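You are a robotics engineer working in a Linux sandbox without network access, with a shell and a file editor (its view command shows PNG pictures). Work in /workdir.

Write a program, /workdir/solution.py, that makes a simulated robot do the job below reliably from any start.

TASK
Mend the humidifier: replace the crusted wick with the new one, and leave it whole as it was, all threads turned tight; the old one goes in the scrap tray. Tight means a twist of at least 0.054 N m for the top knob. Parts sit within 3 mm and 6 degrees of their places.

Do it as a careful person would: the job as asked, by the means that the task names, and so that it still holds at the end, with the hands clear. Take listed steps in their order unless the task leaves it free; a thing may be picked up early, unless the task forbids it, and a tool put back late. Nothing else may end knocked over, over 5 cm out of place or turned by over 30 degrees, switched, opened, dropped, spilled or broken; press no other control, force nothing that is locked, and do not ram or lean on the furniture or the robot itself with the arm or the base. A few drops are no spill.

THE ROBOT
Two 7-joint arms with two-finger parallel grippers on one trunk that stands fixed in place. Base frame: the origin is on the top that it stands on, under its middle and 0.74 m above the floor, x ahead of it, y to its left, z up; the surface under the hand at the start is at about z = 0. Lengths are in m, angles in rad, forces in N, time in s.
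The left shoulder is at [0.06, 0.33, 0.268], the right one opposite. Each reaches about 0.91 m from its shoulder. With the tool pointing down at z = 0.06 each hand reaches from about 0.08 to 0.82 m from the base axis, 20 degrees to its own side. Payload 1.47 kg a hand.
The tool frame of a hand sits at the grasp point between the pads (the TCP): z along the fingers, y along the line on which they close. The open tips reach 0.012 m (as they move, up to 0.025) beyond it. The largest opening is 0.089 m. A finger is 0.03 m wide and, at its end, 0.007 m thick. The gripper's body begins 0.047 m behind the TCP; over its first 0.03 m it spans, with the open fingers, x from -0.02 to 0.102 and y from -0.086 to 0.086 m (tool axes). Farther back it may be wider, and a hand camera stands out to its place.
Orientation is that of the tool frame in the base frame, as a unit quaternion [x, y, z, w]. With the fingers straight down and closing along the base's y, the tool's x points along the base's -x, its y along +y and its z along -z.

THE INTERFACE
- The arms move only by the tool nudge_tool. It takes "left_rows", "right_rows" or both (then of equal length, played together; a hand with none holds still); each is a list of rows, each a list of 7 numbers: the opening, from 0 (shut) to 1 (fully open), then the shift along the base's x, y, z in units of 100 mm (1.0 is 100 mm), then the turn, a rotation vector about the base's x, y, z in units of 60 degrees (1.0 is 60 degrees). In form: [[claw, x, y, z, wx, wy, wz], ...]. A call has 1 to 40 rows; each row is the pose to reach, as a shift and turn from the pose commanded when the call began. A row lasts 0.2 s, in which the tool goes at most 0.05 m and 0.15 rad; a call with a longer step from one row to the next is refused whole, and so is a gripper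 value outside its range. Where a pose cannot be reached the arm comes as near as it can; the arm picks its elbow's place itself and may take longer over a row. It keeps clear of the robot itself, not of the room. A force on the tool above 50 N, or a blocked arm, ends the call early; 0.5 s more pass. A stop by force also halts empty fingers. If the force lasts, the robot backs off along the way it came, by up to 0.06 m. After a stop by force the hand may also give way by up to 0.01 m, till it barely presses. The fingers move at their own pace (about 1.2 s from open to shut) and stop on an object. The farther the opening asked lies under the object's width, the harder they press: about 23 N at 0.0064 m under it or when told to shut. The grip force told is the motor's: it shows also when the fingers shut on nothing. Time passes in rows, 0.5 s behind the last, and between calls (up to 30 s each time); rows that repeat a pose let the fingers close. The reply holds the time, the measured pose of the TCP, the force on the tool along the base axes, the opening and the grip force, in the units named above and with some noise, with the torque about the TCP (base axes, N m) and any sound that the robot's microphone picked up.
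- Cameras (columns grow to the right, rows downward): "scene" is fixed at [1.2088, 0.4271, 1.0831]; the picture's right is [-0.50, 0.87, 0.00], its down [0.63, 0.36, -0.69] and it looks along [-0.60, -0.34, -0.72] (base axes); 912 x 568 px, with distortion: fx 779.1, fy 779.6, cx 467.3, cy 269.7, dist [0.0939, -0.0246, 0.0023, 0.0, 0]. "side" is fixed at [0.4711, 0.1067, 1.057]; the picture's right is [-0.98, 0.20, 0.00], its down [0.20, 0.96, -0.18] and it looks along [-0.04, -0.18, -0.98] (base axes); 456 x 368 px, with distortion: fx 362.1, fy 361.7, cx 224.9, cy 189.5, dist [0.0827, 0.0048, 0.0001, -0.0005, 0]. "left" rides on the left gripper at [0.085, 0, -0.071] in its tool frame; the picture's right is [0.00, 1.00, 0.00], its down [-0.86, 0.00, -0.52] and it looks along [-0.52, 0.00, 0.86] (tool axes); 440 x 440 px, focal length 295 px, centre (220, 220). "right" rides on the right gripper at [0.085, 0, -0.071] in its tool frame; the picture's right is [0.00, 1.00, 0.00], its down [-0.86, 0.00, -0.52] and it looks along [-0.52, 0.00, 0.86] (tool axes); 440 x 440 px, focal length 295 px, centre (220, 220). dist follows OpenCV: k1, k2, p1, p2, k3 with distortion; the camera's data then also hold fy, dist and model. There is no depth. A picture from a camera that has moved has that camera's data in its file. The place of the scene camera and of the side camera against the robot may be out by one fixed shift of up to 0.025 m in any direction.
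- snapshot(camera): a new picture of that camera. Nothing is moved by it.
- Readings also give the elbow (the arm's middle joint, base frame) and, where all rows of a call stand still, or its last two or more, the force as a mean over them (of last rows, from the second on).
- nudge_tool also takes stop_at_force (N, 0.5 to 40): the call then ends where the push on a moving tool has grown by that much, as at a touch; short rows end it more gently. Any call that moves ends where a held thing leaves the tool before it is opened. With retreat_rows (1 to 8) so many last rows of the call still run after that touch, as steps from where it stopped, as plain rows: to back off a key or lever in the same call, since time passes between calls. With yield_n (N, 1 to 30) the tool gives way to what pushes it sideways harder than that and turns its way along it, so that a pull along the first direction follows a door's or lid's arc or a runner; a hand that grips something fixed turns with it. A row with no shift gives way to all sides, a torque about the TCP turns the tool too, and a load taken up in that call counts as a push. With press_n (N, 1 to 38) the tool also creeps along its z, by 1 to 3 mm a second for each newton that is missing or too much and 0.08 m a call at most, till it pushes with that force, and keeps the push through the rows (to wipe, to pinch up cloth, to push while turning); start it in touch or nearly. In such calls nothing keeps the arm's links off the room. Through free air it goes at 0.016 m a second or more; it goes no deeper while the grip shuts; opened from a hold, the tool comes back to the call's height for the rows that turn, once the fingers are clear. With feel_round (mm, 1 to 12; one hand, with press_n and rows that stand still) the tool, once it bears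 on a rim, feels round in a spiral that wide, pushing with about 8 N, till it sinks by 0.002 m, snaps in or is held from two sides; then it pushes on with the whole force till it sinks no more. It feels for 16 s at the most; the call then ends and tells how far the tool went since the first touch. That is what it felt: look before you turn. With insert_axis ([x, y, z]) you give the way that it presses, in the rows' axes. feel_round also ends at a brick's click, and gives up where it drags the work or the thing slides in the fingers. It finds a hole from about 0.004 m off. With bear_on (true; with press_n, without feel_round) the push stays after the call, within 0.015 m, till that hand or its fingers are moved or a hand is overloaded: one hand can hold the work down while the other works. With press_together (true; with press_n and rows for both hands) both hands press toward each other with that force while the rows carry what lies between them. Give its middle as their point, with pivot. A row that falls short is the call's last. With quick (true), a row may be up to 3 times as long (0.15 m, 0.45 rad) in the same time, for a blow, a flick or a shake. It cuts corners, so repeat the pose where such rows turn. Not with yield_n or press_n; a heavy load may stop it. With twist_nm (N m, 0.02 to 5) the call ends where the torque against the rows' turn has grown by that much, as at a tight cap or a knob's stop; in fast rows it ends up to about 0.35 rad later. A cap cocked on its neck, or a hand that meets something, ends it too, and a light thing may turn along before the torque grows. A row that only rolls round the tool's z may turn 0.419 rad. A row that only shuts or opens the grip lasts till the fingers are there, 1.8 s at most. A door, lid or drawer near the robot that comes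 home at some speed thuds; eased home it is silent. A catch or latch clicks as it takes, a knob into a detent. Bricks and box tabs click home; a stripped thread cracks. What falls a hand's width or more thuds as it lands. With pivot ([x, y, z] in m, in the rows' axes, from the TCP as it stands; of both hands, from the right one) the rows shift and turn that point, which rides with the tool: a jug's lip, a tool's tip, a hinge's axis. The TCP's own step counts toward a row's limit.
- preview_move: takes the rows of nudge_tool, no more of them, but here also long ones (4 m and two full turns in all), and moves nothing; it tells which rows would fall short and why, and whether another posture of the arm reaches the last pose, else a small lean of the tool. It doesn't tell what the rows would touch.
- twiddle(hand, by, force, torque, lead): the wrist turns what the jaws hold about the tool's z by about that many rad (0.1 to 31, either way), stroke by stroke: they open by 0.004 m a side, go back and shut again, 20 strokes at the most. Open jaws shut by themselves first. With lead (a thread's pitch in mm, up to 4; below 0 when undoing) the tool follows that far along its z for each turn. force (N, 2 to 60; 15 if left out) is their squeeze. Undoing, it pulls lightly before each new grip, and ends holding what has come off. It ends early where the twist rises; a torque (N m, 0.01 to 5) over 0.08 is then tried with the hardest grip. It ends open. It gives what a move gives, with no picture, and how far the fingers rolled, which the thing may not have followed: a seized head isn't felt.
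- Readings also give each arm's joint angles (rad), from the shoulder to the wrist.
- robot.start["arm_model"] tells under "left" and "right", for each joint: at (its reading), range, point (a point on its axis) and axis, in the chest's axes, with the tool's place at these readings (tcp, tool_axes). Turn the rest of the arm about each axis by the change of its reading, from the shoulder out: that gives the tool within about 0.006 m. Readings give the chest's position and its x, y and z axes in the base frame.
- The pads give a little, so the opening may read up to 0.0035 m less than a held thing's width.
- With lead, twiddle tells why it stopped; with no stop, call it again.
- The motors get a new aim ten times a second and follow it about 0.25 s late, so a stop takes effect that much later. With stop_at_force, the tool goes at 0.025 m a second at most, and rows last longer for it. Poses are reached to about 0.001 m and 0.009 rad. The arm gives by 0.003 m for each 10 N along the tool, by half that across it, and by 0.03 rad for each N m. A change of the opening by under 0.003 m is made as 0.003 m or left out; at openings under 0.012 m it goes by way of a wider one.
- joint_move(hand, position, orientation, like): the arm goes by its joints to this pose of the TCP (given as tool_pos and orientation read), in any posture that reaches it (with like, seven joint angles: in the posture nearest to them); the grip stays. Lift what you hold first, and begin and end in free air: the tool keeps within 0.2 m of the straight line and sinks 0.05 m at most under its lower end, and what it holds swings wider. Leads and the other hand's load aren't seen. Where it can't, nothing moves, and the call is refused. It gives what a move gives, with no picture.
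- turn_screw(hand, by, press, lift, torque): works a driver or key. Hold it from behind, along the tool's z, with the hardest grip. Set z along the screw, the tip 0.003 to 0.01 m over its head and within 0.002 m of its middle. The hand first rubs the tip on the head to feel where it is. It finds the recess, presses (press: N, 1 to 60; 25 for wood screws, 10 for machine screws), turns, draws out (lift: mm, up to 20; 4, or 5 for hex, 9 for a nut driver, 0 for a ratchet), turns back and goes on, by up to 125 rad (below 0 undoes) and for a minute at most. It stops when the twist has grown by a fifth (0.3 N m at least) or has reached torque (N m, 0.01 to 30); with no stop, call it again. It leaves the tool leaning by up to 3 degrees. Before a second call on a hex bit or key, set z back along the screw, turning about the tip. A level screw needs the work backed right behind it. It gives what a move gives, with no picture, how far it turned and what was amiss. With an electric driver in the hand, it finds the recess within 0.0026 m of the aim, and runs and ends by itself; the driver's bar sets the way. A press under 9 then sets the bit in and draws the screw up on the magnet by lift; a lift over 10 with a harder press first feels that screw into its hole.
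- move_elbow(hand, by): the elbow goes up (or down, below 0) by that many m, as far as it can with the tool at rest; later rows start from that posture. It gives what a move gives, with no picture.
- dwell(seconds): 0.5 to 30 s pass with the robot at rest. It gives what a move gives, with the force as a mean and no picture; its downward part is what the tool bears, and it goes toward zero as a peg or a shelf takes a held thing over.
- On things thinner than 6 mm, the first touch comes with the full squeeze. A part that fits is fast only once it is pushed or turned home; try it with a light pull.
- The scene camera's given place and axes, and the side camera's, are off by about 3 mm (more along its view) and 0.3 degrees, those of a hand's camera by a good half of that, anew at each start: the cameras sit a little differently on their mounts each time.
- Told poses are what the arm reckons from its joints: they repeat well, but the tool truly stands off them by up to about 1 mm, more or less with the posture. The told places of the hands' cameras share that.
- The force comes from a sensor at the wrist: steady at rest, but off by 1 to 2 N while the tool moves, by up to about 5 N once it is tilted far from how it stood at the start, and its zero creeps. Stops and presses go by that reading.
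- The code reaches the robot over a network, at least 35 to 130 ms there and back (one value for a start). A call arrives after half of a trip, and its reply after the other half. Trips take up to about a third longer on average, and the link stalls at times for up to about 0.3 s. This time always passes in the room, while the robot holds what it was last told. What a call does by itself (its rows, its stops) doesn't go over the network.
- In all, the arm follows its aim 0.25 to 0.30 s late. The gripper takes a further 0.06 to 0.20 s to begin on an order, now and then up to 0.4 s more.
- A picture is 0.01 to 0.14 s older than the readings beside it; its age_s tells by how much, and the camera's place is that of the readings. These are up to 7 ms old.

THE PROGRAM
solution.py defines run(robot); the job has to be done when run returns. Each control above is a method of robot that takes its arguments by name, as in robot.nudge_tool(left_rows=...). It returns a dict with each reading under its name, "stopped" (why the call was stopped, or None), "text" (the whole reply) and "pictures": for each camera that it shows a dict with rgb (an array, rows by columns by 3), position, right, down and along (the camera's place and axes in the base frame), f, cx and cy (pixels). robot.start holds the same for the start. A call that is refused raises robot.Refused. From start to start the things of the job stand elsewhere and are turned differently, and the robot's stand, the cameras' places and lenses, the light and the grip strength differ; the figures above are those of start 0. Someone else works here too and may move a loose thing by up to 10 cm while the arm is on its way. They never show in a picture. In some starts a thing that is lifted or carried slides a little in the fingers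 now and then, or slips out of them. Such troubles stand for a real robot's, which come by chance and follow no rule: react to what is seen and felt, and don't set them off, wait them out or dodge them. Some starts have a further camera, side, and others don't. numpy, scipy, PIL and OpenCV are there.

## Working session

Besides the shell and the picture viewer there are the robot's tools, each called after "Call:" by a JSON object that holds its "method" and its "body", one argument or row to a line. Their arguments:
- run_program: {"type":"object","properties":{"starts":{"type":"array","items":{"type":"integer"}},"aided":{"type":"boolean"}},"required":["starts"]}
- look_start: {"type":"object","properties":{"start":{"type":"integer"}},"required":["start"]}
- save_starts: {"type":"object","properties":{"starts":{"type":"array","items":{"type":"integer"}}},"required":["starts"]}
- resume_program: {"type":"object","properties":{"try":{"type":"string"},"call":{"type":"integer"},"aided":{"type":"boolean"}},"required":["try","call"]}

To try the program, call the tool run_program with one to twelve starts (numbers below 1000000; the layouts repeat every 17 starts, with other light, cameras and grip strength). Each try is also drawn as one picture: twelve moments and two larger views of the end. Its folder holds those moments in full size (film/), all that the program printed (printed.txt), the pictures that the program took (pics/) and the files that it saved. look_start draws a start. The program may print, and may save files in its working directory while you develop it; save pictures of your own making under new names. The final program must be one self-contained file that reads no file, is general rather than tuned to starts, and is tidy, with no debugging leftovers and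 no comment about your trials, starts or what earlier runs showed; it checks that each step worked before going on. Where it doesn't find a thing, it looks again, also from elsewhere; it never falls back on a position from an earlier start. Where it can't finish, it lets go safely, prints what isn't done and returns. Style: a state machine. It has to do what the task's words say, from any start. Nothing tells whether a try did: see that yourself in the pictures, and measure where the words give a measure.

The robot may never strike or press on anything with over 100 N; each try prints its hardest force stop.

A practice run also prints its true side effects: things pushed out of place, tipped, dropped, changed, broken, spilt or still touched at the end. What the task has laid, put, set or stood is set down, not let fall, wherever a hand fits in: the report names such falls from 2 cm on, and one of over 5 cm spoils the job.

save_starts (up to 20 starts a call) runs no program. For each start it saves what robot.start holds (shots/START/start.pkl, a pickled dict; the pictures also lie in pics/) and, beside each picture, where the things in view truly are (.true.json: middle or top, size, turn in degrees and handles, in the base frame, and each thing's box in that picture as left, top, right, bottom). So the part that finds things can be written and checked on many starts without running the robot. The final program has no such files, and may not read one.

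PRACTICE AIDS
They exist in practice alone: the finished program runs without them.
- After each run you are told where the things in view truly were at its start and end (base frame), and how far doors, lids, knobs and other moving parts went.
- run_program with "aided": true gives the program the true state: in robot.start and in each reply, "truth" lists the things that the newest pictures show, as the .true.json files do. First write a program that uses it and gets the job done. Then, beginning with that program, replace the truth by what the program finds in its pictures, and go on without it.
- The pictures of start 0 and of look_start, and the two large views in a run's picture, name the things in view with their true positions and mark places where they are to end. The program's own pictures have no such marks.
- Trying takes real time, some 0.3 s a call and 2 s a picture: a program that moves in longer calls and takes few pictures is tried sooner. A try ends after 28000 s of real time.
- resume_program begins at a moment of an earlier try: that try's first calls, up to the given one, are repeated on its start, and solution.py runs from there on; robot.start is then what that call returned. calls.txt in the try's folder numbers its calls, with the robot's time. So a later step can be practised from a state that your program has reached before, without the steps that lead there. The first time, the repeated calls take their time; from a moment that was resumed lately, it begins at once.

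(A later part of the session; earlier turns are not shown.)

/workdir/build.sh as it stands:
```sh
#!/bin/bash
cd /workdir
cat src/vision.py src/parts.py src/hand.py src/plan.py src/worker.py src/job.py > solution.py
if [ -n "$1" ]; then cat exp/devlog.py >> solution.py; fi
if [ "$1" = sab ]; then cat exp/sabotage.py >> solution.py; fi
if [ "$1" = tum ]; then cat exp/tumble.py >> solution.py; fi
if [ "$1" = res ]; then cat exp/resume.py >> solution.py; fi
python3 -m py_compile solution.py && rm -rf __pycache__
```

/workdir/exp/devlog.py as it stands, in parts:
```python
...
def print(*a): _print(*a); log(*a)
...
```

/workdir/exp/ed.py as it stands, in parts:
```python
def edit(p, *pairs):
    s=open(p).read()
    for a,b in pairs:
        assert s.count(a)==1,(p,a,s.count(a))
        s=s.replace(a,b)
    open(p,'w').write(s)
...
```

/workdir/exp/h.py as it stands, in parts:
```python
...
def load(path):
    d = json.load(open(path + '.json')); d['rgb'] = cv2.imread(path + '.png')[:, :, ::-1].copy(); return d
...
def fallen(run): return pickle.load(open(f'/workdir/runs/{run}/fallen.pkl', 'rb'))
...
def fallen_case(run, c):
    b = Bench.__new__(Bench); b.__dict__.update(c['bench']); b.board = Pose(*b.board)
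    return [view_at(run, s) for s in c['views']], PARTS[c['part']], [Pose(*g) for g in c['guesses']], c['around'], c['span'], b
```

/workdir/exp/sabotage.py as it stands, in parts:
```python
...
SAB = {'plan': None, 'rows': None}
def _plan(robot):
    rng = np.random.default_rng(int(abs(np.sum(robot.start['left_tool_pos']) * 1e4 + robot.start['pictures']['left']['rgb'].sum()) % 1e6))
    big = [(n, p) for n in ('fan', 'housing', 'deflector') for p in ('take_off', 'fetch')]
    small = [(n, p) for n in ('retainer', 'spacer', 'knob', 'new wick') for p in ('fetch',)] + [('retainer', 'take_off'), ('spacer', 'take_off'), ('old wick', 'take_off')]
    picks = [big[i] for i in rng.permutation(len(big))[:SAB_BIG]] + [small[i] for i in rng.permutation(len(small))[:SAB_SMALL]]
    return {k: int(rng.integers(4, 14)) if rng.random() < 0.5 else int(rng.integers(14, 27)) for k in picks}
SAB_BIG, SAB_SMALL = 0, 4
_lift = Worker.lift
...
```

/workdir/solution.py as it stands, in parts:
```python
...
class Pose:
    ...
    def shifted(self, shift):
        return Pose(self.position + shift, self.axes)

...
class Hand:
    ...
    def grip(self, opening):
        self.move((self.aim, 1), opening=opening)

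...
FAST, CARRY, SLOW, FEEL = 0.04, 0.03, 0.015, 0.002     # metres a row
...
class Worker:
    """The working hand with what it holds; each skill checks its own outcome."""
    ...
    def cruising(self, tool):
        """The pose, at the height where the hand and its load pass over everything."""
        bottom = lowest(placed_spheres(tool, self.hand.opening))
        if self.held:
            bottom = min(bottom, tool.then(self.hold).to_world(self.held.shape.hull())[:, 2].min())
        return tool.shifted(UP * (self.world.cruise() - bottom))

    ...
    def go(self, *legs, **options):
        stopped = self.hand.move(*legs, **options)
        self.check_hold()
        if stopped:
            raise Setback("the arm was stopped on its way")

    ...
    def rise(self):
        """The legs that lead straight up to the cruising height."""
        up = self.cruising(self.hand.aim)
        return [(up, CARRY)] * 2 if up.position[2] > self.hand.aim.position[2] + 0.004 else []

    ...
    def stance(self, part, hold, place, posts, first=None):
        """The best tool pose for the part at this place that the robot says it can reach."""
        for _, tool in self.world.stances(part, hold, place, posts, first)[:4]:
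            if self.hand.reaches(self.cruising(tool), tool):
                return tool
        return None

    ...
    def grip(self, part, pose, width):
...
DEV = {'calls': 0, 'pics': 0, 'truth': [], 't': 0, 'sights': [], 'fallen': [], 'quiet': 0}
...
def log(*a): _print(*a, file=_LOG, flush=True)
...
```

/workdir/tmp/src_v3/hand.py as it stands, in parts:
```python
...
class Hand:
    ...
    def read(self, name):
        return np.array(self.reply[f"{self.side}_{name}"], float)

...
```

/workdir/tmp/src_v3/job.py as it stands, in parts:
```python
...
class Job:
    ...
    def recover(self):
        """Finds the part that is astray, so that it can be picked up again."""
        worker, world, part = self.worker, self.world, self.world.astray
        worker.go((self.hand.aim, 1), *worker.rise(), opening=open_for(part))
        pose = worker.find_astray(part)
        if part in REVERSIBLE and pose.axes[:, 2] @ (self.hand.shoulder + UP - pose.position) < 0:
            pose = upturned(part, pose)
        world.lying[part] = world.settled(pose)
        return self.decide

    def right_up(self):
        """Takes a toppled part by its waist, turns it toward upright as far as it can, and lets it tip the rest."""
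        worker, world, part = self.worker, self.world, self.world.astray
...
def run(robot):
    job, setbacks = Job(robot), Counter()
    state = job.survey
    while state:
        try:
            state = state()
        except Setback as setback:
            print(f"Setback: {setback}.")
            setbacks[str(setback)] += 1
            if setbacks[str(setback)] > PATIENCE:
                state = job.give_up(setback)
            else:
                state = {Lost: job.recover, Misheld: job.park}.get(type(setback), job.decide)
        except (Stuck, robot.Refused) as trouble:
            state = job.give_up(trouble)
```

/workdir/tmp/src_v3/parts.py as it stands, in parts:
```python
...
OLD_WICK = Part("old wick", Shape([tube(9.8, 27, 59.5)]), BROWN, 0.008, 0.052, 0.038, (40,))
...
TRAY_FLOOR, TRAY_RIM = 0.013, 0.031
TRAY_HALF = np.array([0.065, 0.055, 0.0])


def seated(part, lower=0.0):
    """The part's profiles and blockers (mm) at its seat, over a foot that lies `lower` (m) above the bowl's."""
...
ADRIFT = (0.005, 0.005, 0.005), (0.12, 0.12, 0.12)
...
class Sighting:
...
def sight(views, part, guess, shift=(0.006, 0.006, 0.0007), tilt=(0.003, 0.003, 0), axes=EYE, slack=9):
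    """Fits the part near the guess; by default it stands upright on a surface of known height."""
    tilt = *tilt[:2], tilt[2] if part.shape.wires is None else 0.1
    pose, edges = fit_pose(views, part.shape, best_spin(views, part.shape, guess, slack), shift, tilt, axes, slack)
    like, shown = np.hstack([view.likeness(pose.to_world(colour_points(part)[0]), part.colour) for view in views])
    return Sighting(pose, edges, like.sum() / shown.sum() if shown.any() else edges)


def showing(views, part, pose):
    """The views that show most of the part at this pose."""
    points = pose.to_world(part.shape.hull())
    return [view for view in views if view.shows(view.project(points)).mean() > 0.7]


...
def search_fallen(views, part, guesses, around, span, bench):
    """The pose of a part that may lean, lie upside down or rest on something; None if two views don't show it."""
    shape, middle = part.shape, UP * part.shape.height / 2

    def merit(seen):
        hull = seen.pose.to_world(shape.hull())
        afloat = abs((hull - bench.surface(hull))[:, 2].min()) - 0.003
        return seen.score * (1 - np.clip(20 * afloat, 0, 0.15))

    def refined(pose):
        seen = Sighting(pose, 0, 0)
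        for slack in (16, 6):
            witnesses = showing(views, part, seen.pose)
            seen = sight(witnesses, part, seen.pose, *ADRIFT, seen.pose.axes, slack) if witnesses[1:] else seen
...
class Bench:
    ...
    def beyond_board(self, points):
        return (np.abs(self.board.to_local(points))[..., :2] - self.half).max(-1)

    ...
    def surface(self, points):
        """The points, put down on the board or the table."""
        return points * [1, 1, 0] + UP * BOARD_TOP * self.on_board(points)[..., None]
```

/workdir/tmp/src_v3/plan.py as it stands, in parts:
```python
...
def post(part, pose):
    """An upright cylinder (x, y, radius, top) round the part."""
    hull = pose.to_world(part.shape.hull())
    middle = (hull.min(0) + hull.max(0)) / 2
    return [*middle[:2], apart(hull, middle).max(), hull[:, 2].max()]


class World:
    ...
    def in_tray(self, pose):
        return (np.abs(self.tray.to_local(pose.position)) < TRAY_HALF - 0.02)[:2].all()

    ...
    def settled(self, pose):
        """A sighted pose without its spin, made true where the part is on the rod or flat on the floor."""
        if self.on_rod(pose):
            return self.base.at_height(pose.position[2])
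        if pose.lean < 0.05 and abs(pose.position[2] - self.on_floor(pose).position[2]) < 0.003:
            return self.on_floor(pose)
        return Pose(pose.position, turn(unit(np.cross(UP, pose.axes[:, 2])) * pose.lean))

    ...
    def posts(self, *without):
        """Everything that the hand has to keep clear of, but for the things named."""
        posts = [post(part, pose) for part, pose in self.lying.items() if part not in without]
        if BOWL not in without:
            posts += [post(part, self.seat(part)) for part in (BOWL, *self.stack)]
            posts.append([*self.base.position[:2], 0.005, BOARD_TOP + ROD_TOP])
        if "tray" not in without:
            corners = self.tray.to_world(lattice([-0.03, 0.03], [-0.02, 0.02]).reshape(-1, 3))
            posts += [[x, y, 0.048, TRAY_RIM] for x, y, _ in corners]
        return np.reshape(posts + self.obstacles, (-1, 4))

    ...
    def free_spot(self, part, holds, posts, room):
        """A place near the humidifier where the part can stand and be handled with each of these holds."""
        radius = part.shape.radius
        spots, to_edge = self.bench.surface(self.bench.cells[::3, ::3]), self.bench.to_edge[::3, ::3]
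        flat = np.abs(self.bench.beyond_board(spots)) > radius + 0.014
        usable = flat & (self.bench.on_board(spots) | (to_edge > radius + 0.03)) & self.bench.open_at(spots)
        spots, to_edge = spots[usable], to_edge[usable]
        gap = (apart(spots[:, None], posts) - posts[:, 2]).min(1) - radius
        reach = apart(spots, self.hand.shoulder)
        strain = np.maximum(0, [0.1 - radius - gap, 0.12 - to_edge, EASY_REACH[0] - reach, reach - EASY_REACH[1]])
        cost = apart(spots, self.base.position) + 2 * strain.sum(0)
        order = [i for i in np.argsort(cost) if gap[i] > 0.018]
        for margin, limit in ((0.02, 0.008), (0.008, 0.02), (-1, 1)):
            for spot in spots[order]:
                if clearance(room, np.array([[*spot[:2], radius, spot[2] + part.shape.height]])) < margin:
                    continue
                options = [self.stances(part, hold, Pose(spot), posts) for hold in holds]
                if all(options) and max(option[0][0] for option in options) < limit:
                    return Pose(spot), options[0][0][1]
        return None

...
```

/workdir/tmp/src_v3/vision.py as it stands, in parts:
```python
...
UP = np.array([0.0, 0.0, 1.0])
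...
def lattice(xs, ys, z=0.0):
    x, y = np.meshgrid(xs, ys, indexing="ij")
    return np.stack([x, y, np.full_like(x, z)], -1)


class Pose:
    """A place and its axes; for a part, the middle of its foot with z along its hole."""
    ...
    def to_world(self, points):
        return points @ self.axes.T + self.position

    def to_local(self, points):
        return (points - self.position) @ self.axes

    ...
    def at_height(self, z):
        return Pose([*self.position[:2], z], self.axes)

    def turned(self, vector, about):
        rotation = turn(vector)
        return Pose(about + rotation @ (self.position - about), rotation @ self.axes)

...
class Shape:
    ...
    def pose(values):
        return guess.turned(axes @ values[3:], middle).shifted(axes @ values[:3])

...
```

```bash
cd /workdir && cat > exp/t_fallen2.py <<'EOF'
exec(open('/workdir/exp/h.py').read())
import time
from multiprocessing import Pool
def one(a):
    run,i=a; c=fallen(run)[i]; t=c['true']
    if not t: return ''
    views,part,guesses,around,span,bench=fallen_case(run,c); shape=part.shape
    def merit(seen):
        hull = seen.pose.to_world(shape.hull())
        afloat = abs((hull - bench.surface(hull))[:, 2].min()) - 0.003
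        return seen.score * (1 - np.clip(20 * afloat, 0, 0.15))
    def refined(pose):
        seen = Sighting(pose, 0, 0)
        for slack in (16, 6):
            witnesses = showing(views, part, seen.pose)
            seen = sight(witnesses, part, seen.pose, *ADRIFT, seen.pose.axes, slack) if witnesses[1:] else seen
        return seen
    f=lambda s: '%s L%.0f e%.2f m%.2f'%((s.pose.to_world(UP*part.shape.height/2)-t['centre'])*1000,np.degrees(s.pose.lean),s.edges,merit(s))
    out=''
    if c['out']:
        p=Pose(*c['out']); out=f(refined(p))+' | flip '+f(refined(p.turned(np.pi*p.axes[:,0],p.to_world(shape.waist))))
    return '%s %d %s z%.3f tilt %s | %s | guesses %s'%(run,i,part.name,t['centre'][2],t['tilt'],out,' ; '.join(f(refined(g)) for g in guesses))
jobs=[(r.split('/')[-2],i) for pat in sys.argv[1:] for r in sorted(glob.glob(f'/workdir/runs/{pat}/fallen.pkl')) for i,c in enumerate(pickle.load(open(r,'rb'))) if c['part'] in ('retainer','deflector','knob','fan')]
cv2.setNumThreads(1)
with Pool(os.cpu_count()) as p:
    for l in p.imap(one,jobs): print(l)
EOF
time timeout 560 python3 exp/t_fallen2.py '02[78]_*' '017_*' 2>&1 | sed 's/  */ /g; s/\[ /[/g' | cut -c1-250
```

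```text
028_start60 0 retainer z0.017 tilt 0 | [0.2 -0.4 -1.3] L2 e0.74 m0.74 | flip [-0.6 -0.1 -12.3] L176 e0.77 m0.65 | guesses [69.5 140.7 60.5] L8 e0.51 m0.00 ; [0.2 -0.4 -1.3] L2 e0.75 m0.75
028_start62 0 retainer z0.017 tilt 0 | [2.1 -1.9 -2.6] L1 e0.88 m0.88 | flip [1.7 -1.7 -14.2] L176 e0.83 m0.71 | guesses [63.3 144. 60.7] L7 e0.56 m0.00 ; [2.1 -1.9 -2.6] L1 e0.88 m0.88
028_start63 0 retainer z0.085 tilt 0 | [1.1 -0.3 -12.6] L177 e0.85 m0.72 | flip [1.5 -0.2 -0.8] L1 e0.82 m0.70 | guesses [1.5 -0.2 -0.8] L1 e0.83 m0.71
028_start63 1 retainer z0.085 tilt 0 | [0.7 -0. -12. ] L177 e0.83 m0.71 | flip [1.2 -0.1 -0.5] L1 e0.82 m0.69 | guesses [1.2 -0.1 -0.6] L1 e0.82 m0.70
028_start63 2 retainer z0.085 tilt 0 | [0.7 -0.4 -12.8] L178 e0.84 m0.71 | flip [1.1 -0.5 -1. ] L1 e0.81 m0.69 | guesses [1.1 -0.5 -1. ] L1 e0.81 m0.69


028_start63 5 retainer z0.008 tilt 180 | [0.7 0.6 -2.2] L176 e0.96 m0.96 | flip [1.5 1. 10.4] L4 e0.63 m0.56 | guesses [45. -337.7 76.2] L0 e0.00 m0.00
028_start63 6 retainer z0.008 tilt 180 | [0.6 0.2 -0.8] L176 e0.96 m0.96 | flip [1.2 0.7 11.5] L4 e0.63 m0.54 | guesses [45. -337.7 76.2] L0 e0.00 m0.00 ; [1.3 0.7 11.5] L4 e0.64 m0.54
028_start63 7 retainer z0.008 tilt 0 | [0.5 0.2 -0.6] L1 e0.95 m0.95 | flip [0.4 0.2 -12.9] L180 e0.86 m0.73 | guesses [14. -386.7 76.2] L0 e0.00 m0.00 ; [0.5 0.2 -0.5] L1 e0.95 m0.95
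028_start64 0 retainer z0.017 tilt 0 | [0.9 -0.3 -1.4] L1 e0.84 m0.84 | flip [0.4 -0.3 -13.2] L176 e0.81 m0.69 | guesses [-40.5 -126.6 61.6] L7 e0.44 m0.00 ; [0.9 -0.3 -1.4] L1 e0.82 m0.82
028_start67 1 fan z0.012 tilt 0 | [0.1 2.2 1. ] L1 e0.79 m0.79 | flip [0. 2.4 -11.3] L178 e0.64 m0.55 | guesses [-41.7 -264. 91.6] L0 e0.00 m0.00 ; [0.1 2.2 1. ] L1 e0.79 m0.79
028_start68 1 retainer z0.017 tilt 0 | [0.4 0.4 -0.9] L2 e0.82 m0.82 | flip [-0.2 0.9 -11. ] L173 e0.77 m0.66 | guesses [186.6 125.2 61.9] L9 e0.48 m0.01 ; [0.4 0.4 -0.9] L2 e0.82 m0.82
028_start70 1 fan z0.104 tilt 0 | [-1.6 0.3 -1. ] L0 e0.87 m0.74 | flip [-1.7 0.3 -13. ] L179 e0.68 m0.58 | guesses [-1.6 0.3 -1. ] L0 e0.87 m0.74
017_start0 0 deflector z0.009 tilt 0 | [0. 0.5 -2.4] L1 e0.92 m0.92 | flip [-0.3 0.4 -15.7] L177 e0.89 m0.75 | guesses [37.3 -188.9 137.6] L5 e0.52 m0.14 ; [0. 0.5 -2.4] L1 e0.91 m0.91
017_start1 0 deflector z0.009 tilt 0 | [0.7 0.9 -1.1] L1 e0.88 m0.88 | flip [0.3 0.6 -14.4] L177 e0.84 m0.71 | guesses [30.1 -202.3 135.9] L14 e0.45 m0.07 ; [0.7 0.9 -1.1] L1 e0.88 m0.88
017_start1 1 fan z0.104 tilt 0 | [1. 0.5 -0.7] L0 e0.88 m0.75 | flip [0.9 0.5 -12.9] L179 e0.67 m0.57 | guesses [1. 0.5 -0.7] L0 e0.88 m0.75
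017_start1 2 retainer z0.008 tilt 0 | [0.4 -0.3 -1.1] L1 e0.88 m0.88 | flip [0.2 -0.1 -13.4] L179 e0.80 m0.68 | guesses [452.1 5.8 74.1] L4 e0.58 m0.00 ; [0.4 -0.2 -1.1] L1 e0.89 m0.89
017_start10 1 retainer z0.017 tilt 0 | [-0.4 -0.1 -1.7] L0 e0.88 m0.88 | flip [-0.7 -0. -13.7] L176 e0.83 m0.71 | guesses [175.9 -113.4 62.4] L6 e0.55 m0.00 ; [-0.4 -0.1 -1.7] L0 e0.88 m0.88
017_start10 2 fan z0.012 tilt 0 | [-1.2 0.5 -0.3] L1 e0.88 m0.88 | flip [-0.9 0.4 -12.6] L179 e0.70 m0.60 | guesses [92.3 214.2 102.4] L3 e0.24 m0.00 ; [-1.2 0.5 -0.3] L1 e0.88 m0.88
017_start11 0 knob z0.009 tilt 180 | [0.4 0.2 -0.2] L179 e0.95 m0.95 | flip [0.7 0.4 3.5] L2 e0.63 m0.62 | guesses [14.3 -222.9 148.6] L5 e0.53 m0.02 ; [0.7 0.4 3.5] L2 e0.61 m0.60
017_start11 1 knob z0.014 tilt 90 | [2.4 1.6 -1.1] L79 e0.85 m0.85 | flip [1.6 0.6 -2.5] L93 e0.82 m0.82 | guesses [22.1 -148.3 144.2] L13 e0.49 m0.01
017_start11 2 knob z0.014 tilt 90 | [2.1 1.1 -3.4] L94 e0.83 m0.82 | flip [3.3 2.2 -2.3] L76 e0.84 m0.83 | guesses [22.2 -148.5 143.5] L12 e0.47 m0.01
017_start2 0 deflector z0.009 tilt 0 | [0.8 0. -1.3] L1 e0.81 m0.81 | flip [0.4 0.1 -14.7] L177 e0.76 m0.65 | guesses [30.6 185.7 134. ] L3 e0.51 m0.16 ; [0.8 0. -1.3] L1 e0.81 m0.81
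017_start3 1 fan z0.016 tilt 8 | [1.1 0. -0.2] L8 e0.93 m0.93 | flip [0.8 -1.6 -12.5] L173 e0.71 m0.61 | guesses [1.6 -154.1 63.5] L2 e0.35 m0.00 ; [1.1 0. -0.2] L8 e0.93 m0.93
017_start4 0 deflector z0.009 tilt 0 | [1.2 0.9 -1.9] L1 e0.83 m0.83 | flip [1. 0.7 -15. ] L177 e0.81 m0.69 | guesses [17.3 -259.6 148. ] L0 e0.00 m0.00 ; [1.3 0.9 -1.8] L1 e0.84 m0.84
017_start4 1 fan z0.014 tilt 5 | [1.4 1.4 -2.5] L6 e0.90 m0.88 | flip [1.4 0.3 -14.7] L175 e0.69 m0.58 | guesses [157.6 -333.5 89.6] L0 e0.00 m0.00 ; [1.4 1.4 -2.5] L6 e0.90 m0.89
017_start5 0 deflector z0.009 tilt 0 | [-0.1 0.7 -0.7] L2 e0.82 m0.82 | flip [-0.9 0.5 -13.3] L176 e0.79 m0.67 | guesses [-123.4 -325.2 148. ] L0 e0.00 m0.00 ; [-0.1 0.7 -0.7] L2 e0.83 m0.83
017_start5 1 fan z0.016 tilt 8 | [1. 0.1 -0.8] L8 e0.88 m0.88 | flip [0.8 -1.6 -13.1] L172 e0.67 m0.57 | guesses [31.6 -193.8 103.1] L25 e0.18 m0.00 ; [1. 0.1 -0.9] L8 e0.88 m0.88

017_start5 3 retainer z0.008 tilt 0 | [0.4 0.4 -1.9] L1 e0.84 m0.84 | flip [0.5 0.5 -15. ] L179 e0.78 m0.67 | guesses [31.4 -349.6 76.2] L0 e0.00 m0.00 ; [0.4 0.4 -1.9] L1 e0.84 m0.84
017_start5 4 retainer z0.008 tilt 0 | [0.6 -0.1 -2.1] L1 e0.88 m0.88 | flip [0.4 -0. -14.2] L179 e0.82 m0.70 | guesses [-15.6 -307.6 76.2] L0 e0.00 m0.00 ; [0.6 -0.1 -2.1] L1 e0.88 m0.88
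017_start6 0 deflector z0.009 tilt 0 | [-0.6 -1.1 -1.6] L1 e0.88 m0.88 | flip [-1. -0.9 -15.2] L177 e0.83 m0.71 | guesses [29.8 194.1 132.1] L4 e0.51 m0.44 ; [-0.6 -1.1 -1.6] L1 e0.88 m0.88
017_start6 1 fan z0.016 tilt 8 | [-1.4 -0.5 -0.9] L8 e0.92 m0.92 | flip [-1.5 1.2 -13. ] L173 e0.72 m0.61 | guesses [85.3 151.6 64.3] L3 e0.36 m0.00 ; [-1.4 -0.5 -0.9] L8 e0.92 m0.92



017_start8 0 deflector z0.009 tilt 0 | [0.8 -0.3 -2.1] L0 e0.93 m0.93 | flip [0.5 -0.4 -15.5] L177 e0.89 m0.76 | guesses [28.5 -291.8 148. ] L0 e0.00 m0.00 ; [0.8 -0.3 -2.1] L0 e0.93 m0.93
017_start8 1 fan z0.021 tilt 0 | [0.1 0. 0.9] L1 e0.83 m0.83 | flip [-0. -0.2 -10.5] L177 e0.64 m0.55 | guesses [234.2 -20.5 77.6] L2 e0.27 m0.01 ; [0.1 0. 0.9] L1 e0.83 m0.83
017_start9 0 knob z0.023 tilt 90 | [-1. 0.7 0.4] L92 e0.95 m0.95 | flip [-0.9 -0.5 2.4] L82 e0.66 m0.66 | guesses [14.9 163.4 152.3] L0 e0.00 m0.00
017_start9 1 knob z0.018 tilt 0 | [-0. 0.6 -0.7] L3 e0.69 m0.69 | flip [0.9 0.7 -7.5] L170 e0.52 m0.47 | guesses [49. 149. 153.2] L3 e0.57 m0.02 ; [0. 0.6 -0.7] L4 e0.70 m0.70
real	0m11.358s
user	0m21.178s
sys	0m0.619s
```

```bash
cd /workdir && cat exp/ed.py && grep -n "tray" src/*.py | grep -v '"""' | cut -c1-170; grep -n "Setback\|SAB" runs/028_start70/log.txt; grep -n "sight_held.*fan" runs/028_start70/log.txt | cut -c1-200
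```

```text
def edit(p, *pairs):
    s=open(p).read()
    for a,b in pairs:
        assert s.count(a)==1,(p,a,s.count(a))
        s=s.replace(a,b)
    open(p,'w').write(s)
def between(p,a,b):
    s=open(p).read(); return s[s.index(a):s.index(b,s.index(a))]
src/hand.py:150:        astray = (np.linalg.norm(end.position - self.pose.position) > 0.003
src/hand.py:152:        self.aim = self.pose if astray or (stopped and "twist_nm" in options) else end
src/job.py:38:            tray = search_tray(views, middle.position, 0.42)
src/job.py:39:            if base and wick and tray:
src/job.py:42:                raise Stuck("the humidifier, the new wick or the scrap tray is not to be seen")
src/job.py:46:        self.world = World(self.hand, bench, base, tray, wick)
src/job.py:59:        if world.astray:
src/job.py:78:        if OLD_WICK in world.lying and not world.in_tray(world.lying[OLD_WICK]):
src/job.py:151:            world.stack, world.lying[KNOB], world.astray = world.stack[:-1], world.on_floor(world.base), KNOB
src/job.py:283:        if world.astray is part:
src/job.py:284:            world.astray = None
src/job.py:291:        part = world.astray = world.astray or self.wanted()
src/job.py:300:        raise Stuck(f"the hand can't get at the {self.world.astray.name}")
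src/job.py:316:        tool = worker.stance(OLD_WICK, worker.hold, Pose(world.tray.position), world.posts("tray"))
src/job.py:318:            raise Misheld("the hand can't bring the old wick to the scrap tray")
src/job.py:320:        worker.find_tray()
src/job.py:321:        worker.set_down(Pose(world.tray.position), azimuth_of(tool))
src/job.py:345:            world.stack, world.lying[part], world.astray = world.stack[:-1], world.on_floor(world.base), part
src/job.py:351:        worker, world, part = self.worker, self.world, self.world.astray
src/job.py:353:        pose = worker.find_astray(part)
src/job.py:361:        worker, world, part = self.worker, self.world, self.world.astray
src/job.py:379:        worker.travel(worker.overhead(self.hand.upright_at(world.tray.position), 0.1))
src/job.py:380:        worker.find_tray()
src/job.py:384:        print("The humidifier has its new wick and is closed tight; the old wick is in the scrap tray.")
src/job.py:405:        if OLD_WICK not in world.lying or not world.in_tray(world.lying[OLD_WICK]):
src/job.py:406:            yield "the old wick is not in the scrap tray"
src/parts.py:218:def search_tray(views, around, span):
src/plan.py:47:    def __init__(self, hand, bench, base, tray, wick):
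src/plan.py:48:        self.hand, self.bench, self.base, self.tray = hand, bench, base, tray
src/plan.py:51:        self.astray = None                      # the loose part that has to be picked up before all else
src/plan.py:64:    def in_tray(self, pose):
src/plan.py:65:        return (np.abs(self.tray.to_local(pose.position)) < TRAY_HALF - 0.02)[:2].all()
src/plan.py:69:        return Pose(pose.position).at_height(TRAY_FLOOR if self.in_tray(pose) else self.bench.surface(pose.position)[2])
src/plan.py:89:        if "tray" not in without:
src/plan.py:90:            corners = self.tray.to_world(lattice([-0.03, 0.03], [-0.02, 0.02]).reshape(-1, 3))
src/plan.py:121:        jobs = [(self.seat(OLD_WICK), self.posts(BOWL, part)), (Pose(self.tray.position), self.posts("tray", part))]
src/plan.py:129:        gaps = {part: apart(pose.position, self.lying[self.astray].position) - part.shape.radius - part.shape.height
src/plan.py:130:                for part, pose in self.lying.items() if part is not self.astray and not self.in_tray(pose)}
src/plan.py:157:        if self.astray:
src/plan.py:158:            taken = np.vstack([taken, [*self.lying[self.astray].position[:2], part.shape.height + HAND_ROOM, -1]])
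src/vision.py:4:them, sets the old wick in the scrap tray, threads the new wick and the parts back on, and tightens the knob.
src/worker.py:52:            self.world.lying[part], self.world.astray = self.world.on_floor(self.held_pose()), part
src/worker.py:142:            world.astray = part
src/worker.py:149:    def find_tray(self):
src/worker.py:150:        known, aim = self.world.tray, self.hand.aim
src/worker.py:152:            pose = search_tray([view], known.position, 0.24)
src/worker.py:154:                self.world.tray = pose
src/worker.py:156:                    raise Setback("the scrap tray stands elsewhere")
src/worker.py:158:        raise Setback("the scrap tray is not to be seen")
src/worker.py:160:    def find_astray(self, part):
src/worker.py:163:        for point in (world.lying[part].position, world.base.position, world.tray.position):
78:SAB plan {('retainer', 'fetch'): 25, ('knob', 'fetch'): 22, ('spacer', 'fetch'): 12, ('spacer', 'take_off'): 9}
132:   SAB dropped spacer at [269.2 -65.8 198.1]
133:Setback: the spacer has slipped from the fingers.
172:Setback: the fan sits badly in the fingers.
175:Setback: the fan has slipped from the fingers.
275:Setback: the humidifier stands elsewhere.
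171:      sight_held p141 fan [359.7   7.8 198.2] d[4.2 0.1 0.4] lean 4.6 e0.33 c0.10 ERR [1.8 0.8] z 106.2 ttilt 1 [measure_hold<lift<lift]
196:      sight_held p163 fan [352.8   7.9 198.5] d[-2.5  0.5  0.6] lean 0.8 e0.66 c0.69 ERR [-4.   0.8] z 0.5 ttilt 0 [measure_hold<lift<lift]
200:      sight_held p166 fan [478.9 115.1  58.8] d[-0.3  0.   0.2] lean 0.4 e0.67 c0.54 ERR [-2.1  1. ] z 0.8 ttilt 0 [measure_hold<look<set_down]
314:      sight_held p258 fan [478.  116.2 198. ] d[-2.6  1.   0.7] lean 0.5 e0.68 c0.65 ERR [-3.   2.1] z 0.0 ttilt 0 [measure_hold<lift<lift]
318:      sight_held p261 fan [332.7   6.4 211.7] d[ 0.5  0.2 -1.8] lean 22.8 e0.76 c0.70 ERR [-1.7  0.5] z 19.7 ttilt 23 [measure_hold<look<find_base]
321:      sight_held p263 fan [290.4   3.3 197.3] d[-0. -0.  0.] lean 0.1 e0.78 c0.67 ERR [-2.6  1.3] z 2.3 ttilt 1 [measure_hold<look<find_base]
325:      sight_held p265 fan [349.9   8.4 197.1] d[ 0.2  0.  -0. ] lean 0.1 e0.80 c0.74 ERR [-2.   0.4] z 1.1 ttilt 1 [measure_hold<look<find_base]
334:      sight_held p272 fan [287.8   3.4 193.7] d[-1.9 -0.2 -3.5] lean 3.7 e0.67 c0.70 ERR [-2.4  0.5] z 3.7 ttilt 4 [measure_hold<look<find_base]
337:      sight_held p274 fan [349.8   7.3 197.2] d[ 0.2 -0.  -0. ] lean 0.2 e0.71 c0.66 ERR [-2.2  0.3] z 1.2 ttilt 1 [measure_hold<look<find_base]
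```

```bash
cd /workdir && python3 - <<'EOF'
exec(open('exp/ed.py').read())
edit('src/parts.py',
('''    """The pose of a part that may lean, lie upside down or rest on something; None if two views don't show it."""
''','''    """The pose of a part that may lean, lie upside down or rest on something; None if two views don't show it.

    A pose counts for less if it is neither on the floor nor at one of the guessed resting places.
    """
'''),
('''        hull = seen.pose.to_world(shape.hull())
        afloat = abs((hull - bench.surface(hull))[:, 2].min()) - 0.003
        return seen.score * (1 - np.clip(20 * afloat, 0, 0.15))
''','''        hull = seen.pose.to_world(shape.hull())
        afloat = [abs((hull - bench.surface(hull))[:, 2].min())]
        afloat += [np.linalg.norm(seen.pose.to_world(middle) - guess.to_world(middle)) for guess in guesses]
        return seen.score * (1 - np.clip(20 * (min(afloat) - 0.003), 0, 0.15))
'''),
('''TRAY_HALF = np.array([0.065, 0.055, 0.0])
''','''TRAY_HALF = np.array([0.065, 0.055, 0.0])
TRAY_WALL = np.array([TRAY_HALF * (x, y, 0) for x in np.linspace(-1, 1, 11) for y in np.linspace(-1, 1, 11)
                      if max(abs(x), abs(y)) == 1])
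'''))
edit('src/plan.py',
('''    def in_tray(self, pose):
        return (np.abs(self.tray.to_local(pose.position)) < TRAY_HALF - 0.02)[:2].all()

    def on_floor(self, pose):
        """The upright pose on the tray, board or table under this one."""
        return Pose(pose.position).at_height(TRAY_FLOOR if self.in_tray(pose) else self.bench.surface(pose.position)[2])
''','''    def in_tray(self, points):
        return (np.abs(self.tray.to_local(points)) < TRAY_HALF - 0.015)[..., :2].all(-1)

    def scrapped(self):
        """Whether the old wick is in the tray."""
        return OLD_WICK in self.lying and self.in_tray(self.lying[OLD_WICK].to_world(OLD_WICK.shape.waist))

    def on_floor(self, pose):
        """The upright pose on the tray, board or table under this one."""
        point = pose.position
        return Pose(point).at_height(TRAY_FLOOR if self.in_tray(point) else self.bench.surface(point)[2])
'''),
('''        """Everything that the hand has to keep clear of, but for the things named."""
        posts = [post(part, pose) for part, pose in self.lying.items() if part not in without]
''','''        """Everything that the hand has to keep clear of, but for the parts named."""
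        posts = [post(part, pose) for part, pose in self.lying.items() if part not in without]
        posts += [[x, y, 0.01, TRAY_RIM] for x, y, _ in self.tray.to_world(TRAY_WALL)]
'''),
('''        if "tray" not in without:
            corners = self.tray.to_world(lattice([-0.03, 0.03], [-0.02, 0.02]).reshape(-1, 3))
            posts += [[x, y, 0.048, TRAY_RIM] for x, y, _ in corners]
''',''),
('''(Pose(self.tray.position), self.posts("tray", part))]''','''(Pose(self.tray.position), self.posts(part))]'''),
('''if part is not self.astray and not self.in_tray(pose)}''','''if part is not self.astray and not self.in_tray(pose.position)}'''),
('''        flat = np.abs(self.bench.beyond_board(spots)) > radius + 0.014
''','''        flat = (np.abs(self.bench.beyond_board(spots)) > radius + 0.014) & ~self.in_tray(spots)
'''))
edit('src/job.py',
('''        if OLD_WICK in world.lying and not world.in_tray(world.lying[OLD_WICK]):
''','''        if OLD_WICK in world.lying and not world.scrapped():
'''),
('''world.posts("tray"))''','''world.posts())'''),
('''        if OLD_WICK not in world.lying or not world.in_tray(world.lying[OLD_WICK]):
''','''        if not world.scrapped():
'''),
('''        world.lying[part] = world.settled(pose)
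        return self.decide
''','''        world.lying[part] = world.settled(pose)
        if part is OLD_WICK and world.scrapped():
            world.astray = None
        return self.decide
'''),
('''        except (Stuck, robot.Refused) as trouble:
''','''        except Exception as trouble:
'''))
EOF
sed -i "s/'fetch'/'pick_up'/g" exp/sabotage.py; cat exp/t_plan.py; awk 'length>120{print FILENAME": "FNR}' src/*.py
```

```text
exec(open('/workdir/exp/h.py').read())
import time
def truths(s):
    T={}
    for f in glob.glob(f'shots/{s}/pics/*.true.json'):
        d=json.load(open(f))
        for t in (d if isinstance(d,list) else d['things']): T[t['name']]=t
    return T
def world_of(s):
    T=truths(s); rb=type('R',(),{'start':pickle.load(open(f'shots/{s}/start.pkl','rb'))})
    hands={1:Hand(rb,'left'),-1:Hand(rb,'right')}; views=[h.look(rb.start['pictures'][h.side]) for h in hands.values()]
    b=Bench(views); h=hands[b.free_side]
    return World(h,b,Pose([*T['humidifier water bowl']['centre'][:2],.009]),search_tray(views,b.board.position,.42),Pose([*T['new wick']['centre'][:2],.009]))
if __name__=='__main__':
  ims=[]
  for s in range(17):
    w=world_of(s); b=w.bench; h=w.hand; t0=time.process_time()
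    out='%d spare %.3f'%(s,w.knob_spare(w.base.position)); S=400
    im=np.full((400,400,3),60,np.uint8); im[:]=cv2.resize(np.dstack([(b.to_edge>0)*90+30]*3).astype(np.uint8),(400,400)); im[cv2.resize(b.on_board(b.cells).astype(np.uint8),(400,400))>0]=(70,110,70)
    P=lambda p:(int((p[1]+.5)*S),int(p[0]*S))
    if w.knob_spare(w.base.position)<0.012:
        g=w.work_spot(); cv2.line(im,P(w.base.position),P(g),(0,255,255),2); out+=' shift %.3f'%apart(g,w.base.position); w.base=Pose(g)
    def show(tool,col):
        cv2.line(im,P(tool.position),P(tool.to_world(np.array([.09,0,-.08]))),col,2); return '%d'%np.degrees(h.swing(tool))
    for part in MOUNTED[::-1]:
        tl=w.rod_tilts(part)
        if not tl: out+=' NO '+part.name; w.stack=w.stack[:-1]; continue
        hold=intended_hold(part,tl[0]); st=w.stances(part,hold,w.seat(part),w.posts(BOWL)); w.stack=w.stack[:-1]
        spot=w.parking_spot(part,hold); s2=w.stances(part,hold,spot,w.posts(part)); w.lying[part]=spot
        out+=' | %s t%d %d>%s d%.2f'%(part.name[:3],tl[0],np.degrees(h.swing(st[0][1])),show(s2[0][1],(255,0,255)),apart(spot.position,w.base.position))
    hold=intended_hold(OLD_WICK,40)
    for n,pl,po in (('rod',w.seat(OLD_WICK),w.posts(BOWL)),('tray',Pose(w.tray.position),w.posts('tray')),('new',w.lying[NEW_WICK],w.posts(NEW_WICK))):
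        st=w.stances(OLD_WICK,hold,pl,po); out+=' | %s %s'%(n,show(st[0][1],(0,255,0))+' c%.3f'%st[0][0] if st else 'NONE')
    for x,y,r,t in w.posts(): cv2.circle(im,P((x,y)),int(r*S),(255,255-int(t*900),0),1)
    print(out,'t%.1f'%(time.process_time()-t0)); im=im[::-1,::-1].copy(); cv2.putText(im,str(s),(5,20),0,.7,(0,255,255),2); ims.append(im[60:,20:380])
  grid(ims,5,'tmp/a.png')
```

```bash
cd /workdir && sed -i 's/TRAY_HALF - 0.015)/TRAY_HALF - 0.02)/' src/plan.py && sed -i "s/w.posts('tray')/w.posts()/" exp/t_plan.py && (timeout 500 python3 exp/t_plan.py > tmp/plan_new.txt 2>&1; cat tmp/plan_new.txt | cut -c1-260)
```

```text
0 spare 0.140 | kno t0 45>45 d0.15 | def t0 45>45 d0.24 | hou t0 45>45 d0.15 | spa t0 45>58 d0.12 | fan t40 45>45 d0.19 | ret t40 45>35 d0.14 | rod 45 c0.000 | tray 45 c0.000 | new 45 c0.000 t1.3
1 spare 0.009 shift 0.022 | kno t0 45>45 d0.17 | def t0 45>45 d0.30 | hou t12 45>45 d0.34 | spa t0 45>35 d0.12 | fan t40 45>35 d0.23 | ret t40 45>45 d0.14 | rod 45 c0.000 | tray 45 c0.000 | new 45 c0.002 t1.0
2 spare 0.216 | kno t0 45>72 d0.15 | def t0 45>44 d0.34 | hou t0 45>44 d0.27 | spa t0 45>45 d0.12 | fan t40 45>72 d0.17 | ret t40 45>46 d0.18 | rod 45 c0.000 | tray 72 c0.006 | new 45 c0.000 t0.9
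3 spare 0.089 | kno t0 45>45 d0.16 | def t0 45>45 d0.25 | hou t0 45>45 d0.24 | spa t0 45>45 d0.18 | fan t40 45>45 d0.12 | ret t40 45>45 d0.12 | rod 45 c0.000 | tray 45 c0.000 | new 45 c0.000 t1.9
4 spare -0.013 shift 0.050 | kno t0 45>45 d0.19 | def t0 45>45 d0.32 | hou t12 45>45 d0.15 | spa t0 45>58 d0.11 | fan t40 45>35 d0.27 | ret t40 45>45 d0.16 | rod 45 c0.000 | tray 45 c0.000 | new 45 c0.000 t1.6
5 spare -0.050 shift 0.092 | kno t0 45>35 d0.17 | def t0 45>45 d0.26 | hou t12 45>45 d0.32 | spa t0 45>45 d0.14 | fan t40 45>58 d0.24 | ret t40 45>45 d0.14 | rod 35 c0.004 | tray 45 c0.000 | new 45 c0.000 t1.3
6 spare 0.165 | kno t0 45>45 d0.14 | def t0 45>45 d0.15 | hou t0 45>44 d0.25 | spa t0 45>45 d0.11 | fan t40 45>45 d0.15 | ret t40 45>35 d0.18 | rod 45 c0.000 | tray 88 c0.008 | new 35 c0.007 t0.6
7 spare 0.113 | kno t0 45>58 d0.14 | def t0 45>45 d0.30 | hou t0 45>45 d0.33 | spa t0 45>35 d0.16 | fan t40 45>45 d0.23 | ret t40 45>72 d0.16 | rod 45 c0.000 | tray 45 c0.000 | new 45 c0.000 t1.7
8 spare 0.030 | kno t0 45>45 d0.18 | def t0 45>45 d0.35 | hou t12 45>45 d0.32 | spa t0 45>45 d0.17 | fan t40 45>45 d0.13 | ret t40 45>45 d0.14 | rod 45 c0.000 | tray 45 c0.000 | new 45 c0.000 t0.9
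9 spare 0.089 | kno t0 45>45 d0.15 | def t0 45>45 d0.34 | hou t0 45>45 d0.33 | spa t0 45>58 d0.11 | fan t40 45>45 d0.15 | ret t40 45>45 d0.17 | rod 45 c0.000 | tray 35 c0.004 | new 72 c0.018 t0.7
10 spare 0.208 | kno t0 45>45 d0.16 | def t0 45>44 d0.33 | hou t0 45>45 d0.23 | spa t0 45>35 d0.12 | fan t40 45>45 d0.13 | ret t40 45>46 d0.17 | rod 45 c0.000 | tray 72 c0.006 | new 45 c0.000 t0.8
11 spare -0.025 shift 0.058 | kno t0 45>45 d0.16 | def t0 45>45 d0.25 | hou t12 45>45 d0.38 | spa t0 45>35 d0.12 | fan t40 45>58 d0.15 | ret t40 45>35 d0.22 | rod 45 c0.000 | tray 45 c0.000 | new 45 c0.000 t1.0
12 spare 0.010 shift 0.030 | kno t0 45>45 d0.29 | def t0 45>45 d0.40 | hou t12 45>45 d0.33 | spa t0 45>35 d0.13 | fan t40 45>35 d0.26 | ret t40 45>45 d0.15 | rod 45 c0.000 | tray 45 c0.000 | new 45 c0.000 t1.9
13 spare 0.107 | kno t0 45>45 d0.20 | def t0 45>45 d0.25 | hou t0 45>45 d0.37 | spa t0 45>45 d0.13 | fan t40 45>73 d0.30 | ret t40 45>45 d0.16 | rod 72 c0.006 | tray 45 c0.001 | new 45 c0.000 t2.0
14 spare 0.109 | kno t0 45>35 d0.18 | def t0 45>45 d0.29 | hou t0 45>45 d0.27 | spa t0 45>45 d0.13 | fan t40 45>72 d0.15 | ret t40 45>58 d0.13 | rod 58 c0.002 | tray 45 c0.000 | new 45 c0.004 t1.7
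15 spare -0.011 shift 0.045 | kno t0 45>45 d0.25 | def t0 45>45 d0.29 | hou t12 45>45 d0.29 | spa t0 45>72 d0.13 | fan t40 45>45 d0.17 | ret t40 45>45 d0.15 | rod 35 c0.007 | tray 45 c0.000 | new 45 c0.000 t1.7
16 spare 0.093 | kno t0 45>35 d0.19 | def t0 45>45 d0.28 | hou t0 45>45 d0.36 | spa t0 45>45 d0.14 | fan t40 45>35 d0.25 | ret t40 45>45 d0.16 | rod 45 c0.000 | tray 45 c0.000 | new 45 c0.000 t2.3
```

```bash
cd /workdir && timeout 560 python3 exp/t_fallen.py '028_start63' '017_start11' '017_start9' '027_*' 2>&1 | sed 's/  */ /g; s/\[ /[/g' | cut -c1-170
```

```text
028_start63 0 retainer nv4 true [0.568, -0.066, 0.085] tilt 0 | was [1.1 -0.3 -12.6] lean 177 | now [1.5 -0.2 -0.8] lean 1 cpu 2.9
028_start63 1 retainer nv4 true [0.568, -0.066, 0.085] tilt 0 | was [0.7 -0. -12.1] lean 177 | now [1.2 -0.1 -0.6] lean 1 cpu 2.9
028_start63 2 retainer nv4 true [0.568, -0.066, 0.085] tilt 0 | was [0.7 -0.4 -12.8] lean 178 | now [1.1 -0.5 -1. ] lean 1 cpu 2.9


028_start63 5 retainer nv4 true [0.524, 0.271, 0.008] tilt 180 | was [0.7 0.6 -2.2] lean 176 | now [0.7 0.6 -2.2] lean 176 cpu 4.2
028_start63 6 retainer nv4 true [0.524, 0.271, 0.008] tilt 180 | was [0.6 0.1 -0.8] lean 176 | now [0.6 0.1 -0.8] lean 176 cpu 4.6
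028_start63 7 retainer nv4 true [0.555, 0.32, 0.008] tilt 0 | was [0.5 0.2 -0.5] lean 1 | now [0.5 0.2 -0.5] lean 1 cpu 2.9
017_start11 0 knob nv4 true [0.612, 0.241, 0.009] tilt 180 | was [0.4 0.2 -0.1] lean 179 | now [0.4 0.2 -0.1] lean 179 cpu 4.9
017_start11 1 knob nv4 true [0.605, 0.165, 0.014] tilt 90 | was [2.4 1.6 -1. ] lean 79 | now [2.4 1.6 -1. ] lean 79 cpu 4.7
017_start11 2 knob nv4 true [0.605, 0.165, 0.014] tilt 90 | was [2.1 1.1 -3.6] lean 94 | now [2.1 1.1 -3.6] lean 94 cpu 5.0
017_start9 0 knob nv4 true [0.446, -0.062, 0.023] tilt 90 | was [-1. 0.7 0.5] lean 92 | now [-1. 0.7 0.5] lean 92 cpu 4.8
017_start9 1 knob nv4 true [0.403, -0.052, 0.018] tilt 0 | was [-0. 0.5 -0.6] lean 3 | now [-0. 0.5 -0.6] lean 3 cpu 6.8
017_start9 2 old wick nv4 true [0.266, -0.083, 0.036] tilt 90 | was [-1.1 1.2 -0.1] lean 91 | now [-1.1 1.2 -0.1] lean 91 cpu 4.6
017_start9 3 old wick nv4 true [0.196, -0.084, 0.039] tilt 180 | was [-0.3 0.4 -1. ] lean 1 | now [-0.3 0.4 -1. ] lean 1 cpu 3.4
017_start9 4 old wick nv4 true [0.289, -0.073, 0.039] tilt 180 | was [-0.6 0.3 -1.4] lean 1 | now [-0.6 0.3 -1.4] lean 1 cpu 3.3
```

```bash
cd /workdir && cat exp/tumble.py; cp -r src tmp/src_v4
```

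```text
# ================= DEV SABOTEUR: tumbles parts on purpose to exercise the recovery =================
TUM = {'plan': None}
_set_down = Worker.set_down
def set_down(self, place, azimuth):
    if TUM['plan'] is None:
        r = self.hand.robot
        rng = TUM['rng'] = np.random.default_rng(int(abs(np.sum(r.start['left_tool_pos']) * 1e4 + r.start['pictures']['left']['rgb'].sum()) % 1e6))
        TUM['plan'] = list(rng.choice(['knob', 'deflector', 'spacer', 'fan', 'retainer', 'old wick'], TUM_N, replace=False, p=[.12, .22, .14, .22, .15, .15])); log('TUMBLE plan', TUM['plan'])
    part = self.held
    if part.name not in TUM['plan']: return _set_down(self, place, azimuth)
    TUM['plan'].remove(part.name)
    hold = Pose(UP * TUM['rng'].uniform(0.06, 0.1), tool_axes(0.0, np.radians(-62))).inverse()
    found = self.world.free_spot(HOUSING, [hold], self.world.posts(part), NO_ROOM)
    if not found: return _set_down(self, place, azimuth)
    tool = found[1]
    self.go(*self.rise(), (self.cruising(tool), CARRY), (tool, CARRY))
    shut = self.hand.claw
    self.hand.grip(part.width + 0.03); self.hand.robot.dwell(seconds=1.0); self.hand.claw = shut
    print('   SAB tumbled', part.name, 'at', self.hand.pose.position * 1000)
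    self.go((self.hand.aim.shifted(UP * 0.05), CARRY))
Worker.set_down = set_down
TUM_N = 2
```

```bash
cd /workdir && cat > exp/traydrop.py <<'EOF'


# ================= DEV SABOTEUR: lets one part go over the tray to exercise the recovery =================
TRD = {'plan': None}
_set_down = Worker.set_down
def set_down(self, place, azimuth):
    if TRD['plan'] is None:
        r = self.hand.robot
        rng = TRD['rng'] = np.random.default_rng(int(abs(np.sum(r.start['left_tool_pos']) * 1e4 + r.start['pictures']['left']['rgb'].sum()) % 1e6))
        TRD['plan'] = [str(rng.choice(['knob', 'deflector', 'spacer', 'fan', 'retainer', 'old wick']))]; log('TRAY plan', TRD['plan'])
    part = self.held
    if part.name not in TRD['plan']: return _set_down(self, place, azimuth)
    TRD['plan'].remove(part.name); SAB['rows'] = None
    spot = Pose(self.world.tray.to_world(TRD['rng'].uniform([-.035, -.03, .05], [.035, .03, .1])))
    tool = self.stance(part, self.hold, spot, self.world.posts(part))
    if not tool: return _set_down(self, place, azimuth)
    self.go(*self.rise(), (self.cruising(tool), CARRY), (tool, CARRY))
    shut = self.hand.claw
    self.hand.grip(part.width + 0.02); self.hand.robot.dwell(seconds=1.0); self.hand.claw = shut
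    print('   SAB over tray', part.name, 'at', self.hand.pose.position * 1000)
    self.go((self.hand.aim.shifted(UP * 0.05), CARRY))
Worker.set_down = set_down
EOF
python3 - <<'EOF'
exec(open('exp/ed.py').read())
edit('build.sh', ('if [ "$1" = tum ]', 'if [ "$1" = tray ]; then cat exp/sabotage.py exp/traydrop.py >> solution.py; fi\nif [ "$1" = tum ]'))
edit('exp/sabotage.py', (" + [('retainer', 'take_off'), ('spacer', 'take_off'), ('old wick', 'take_off')]", ""), ("SAB_BIG, SAB_SMALL = 0, 4", "SAB_BIG, SAB_SMALL = 0, 2"))
EOF
./build.sh tray && tail -5 solution.py
```

```text
    shut = self.hand.claw
    self.hand.grip(part.width + 0.02); self.hand.robot.dwell(seconds=1.0); self.hand.claw = shut
    print('   SAB over tray', part.name, 'at', self.hand.pose.position * 1000)
    self.go((self.hand.aim.shifted(UP * 0.05), CARRY))
Worker.set_down = set_down
```

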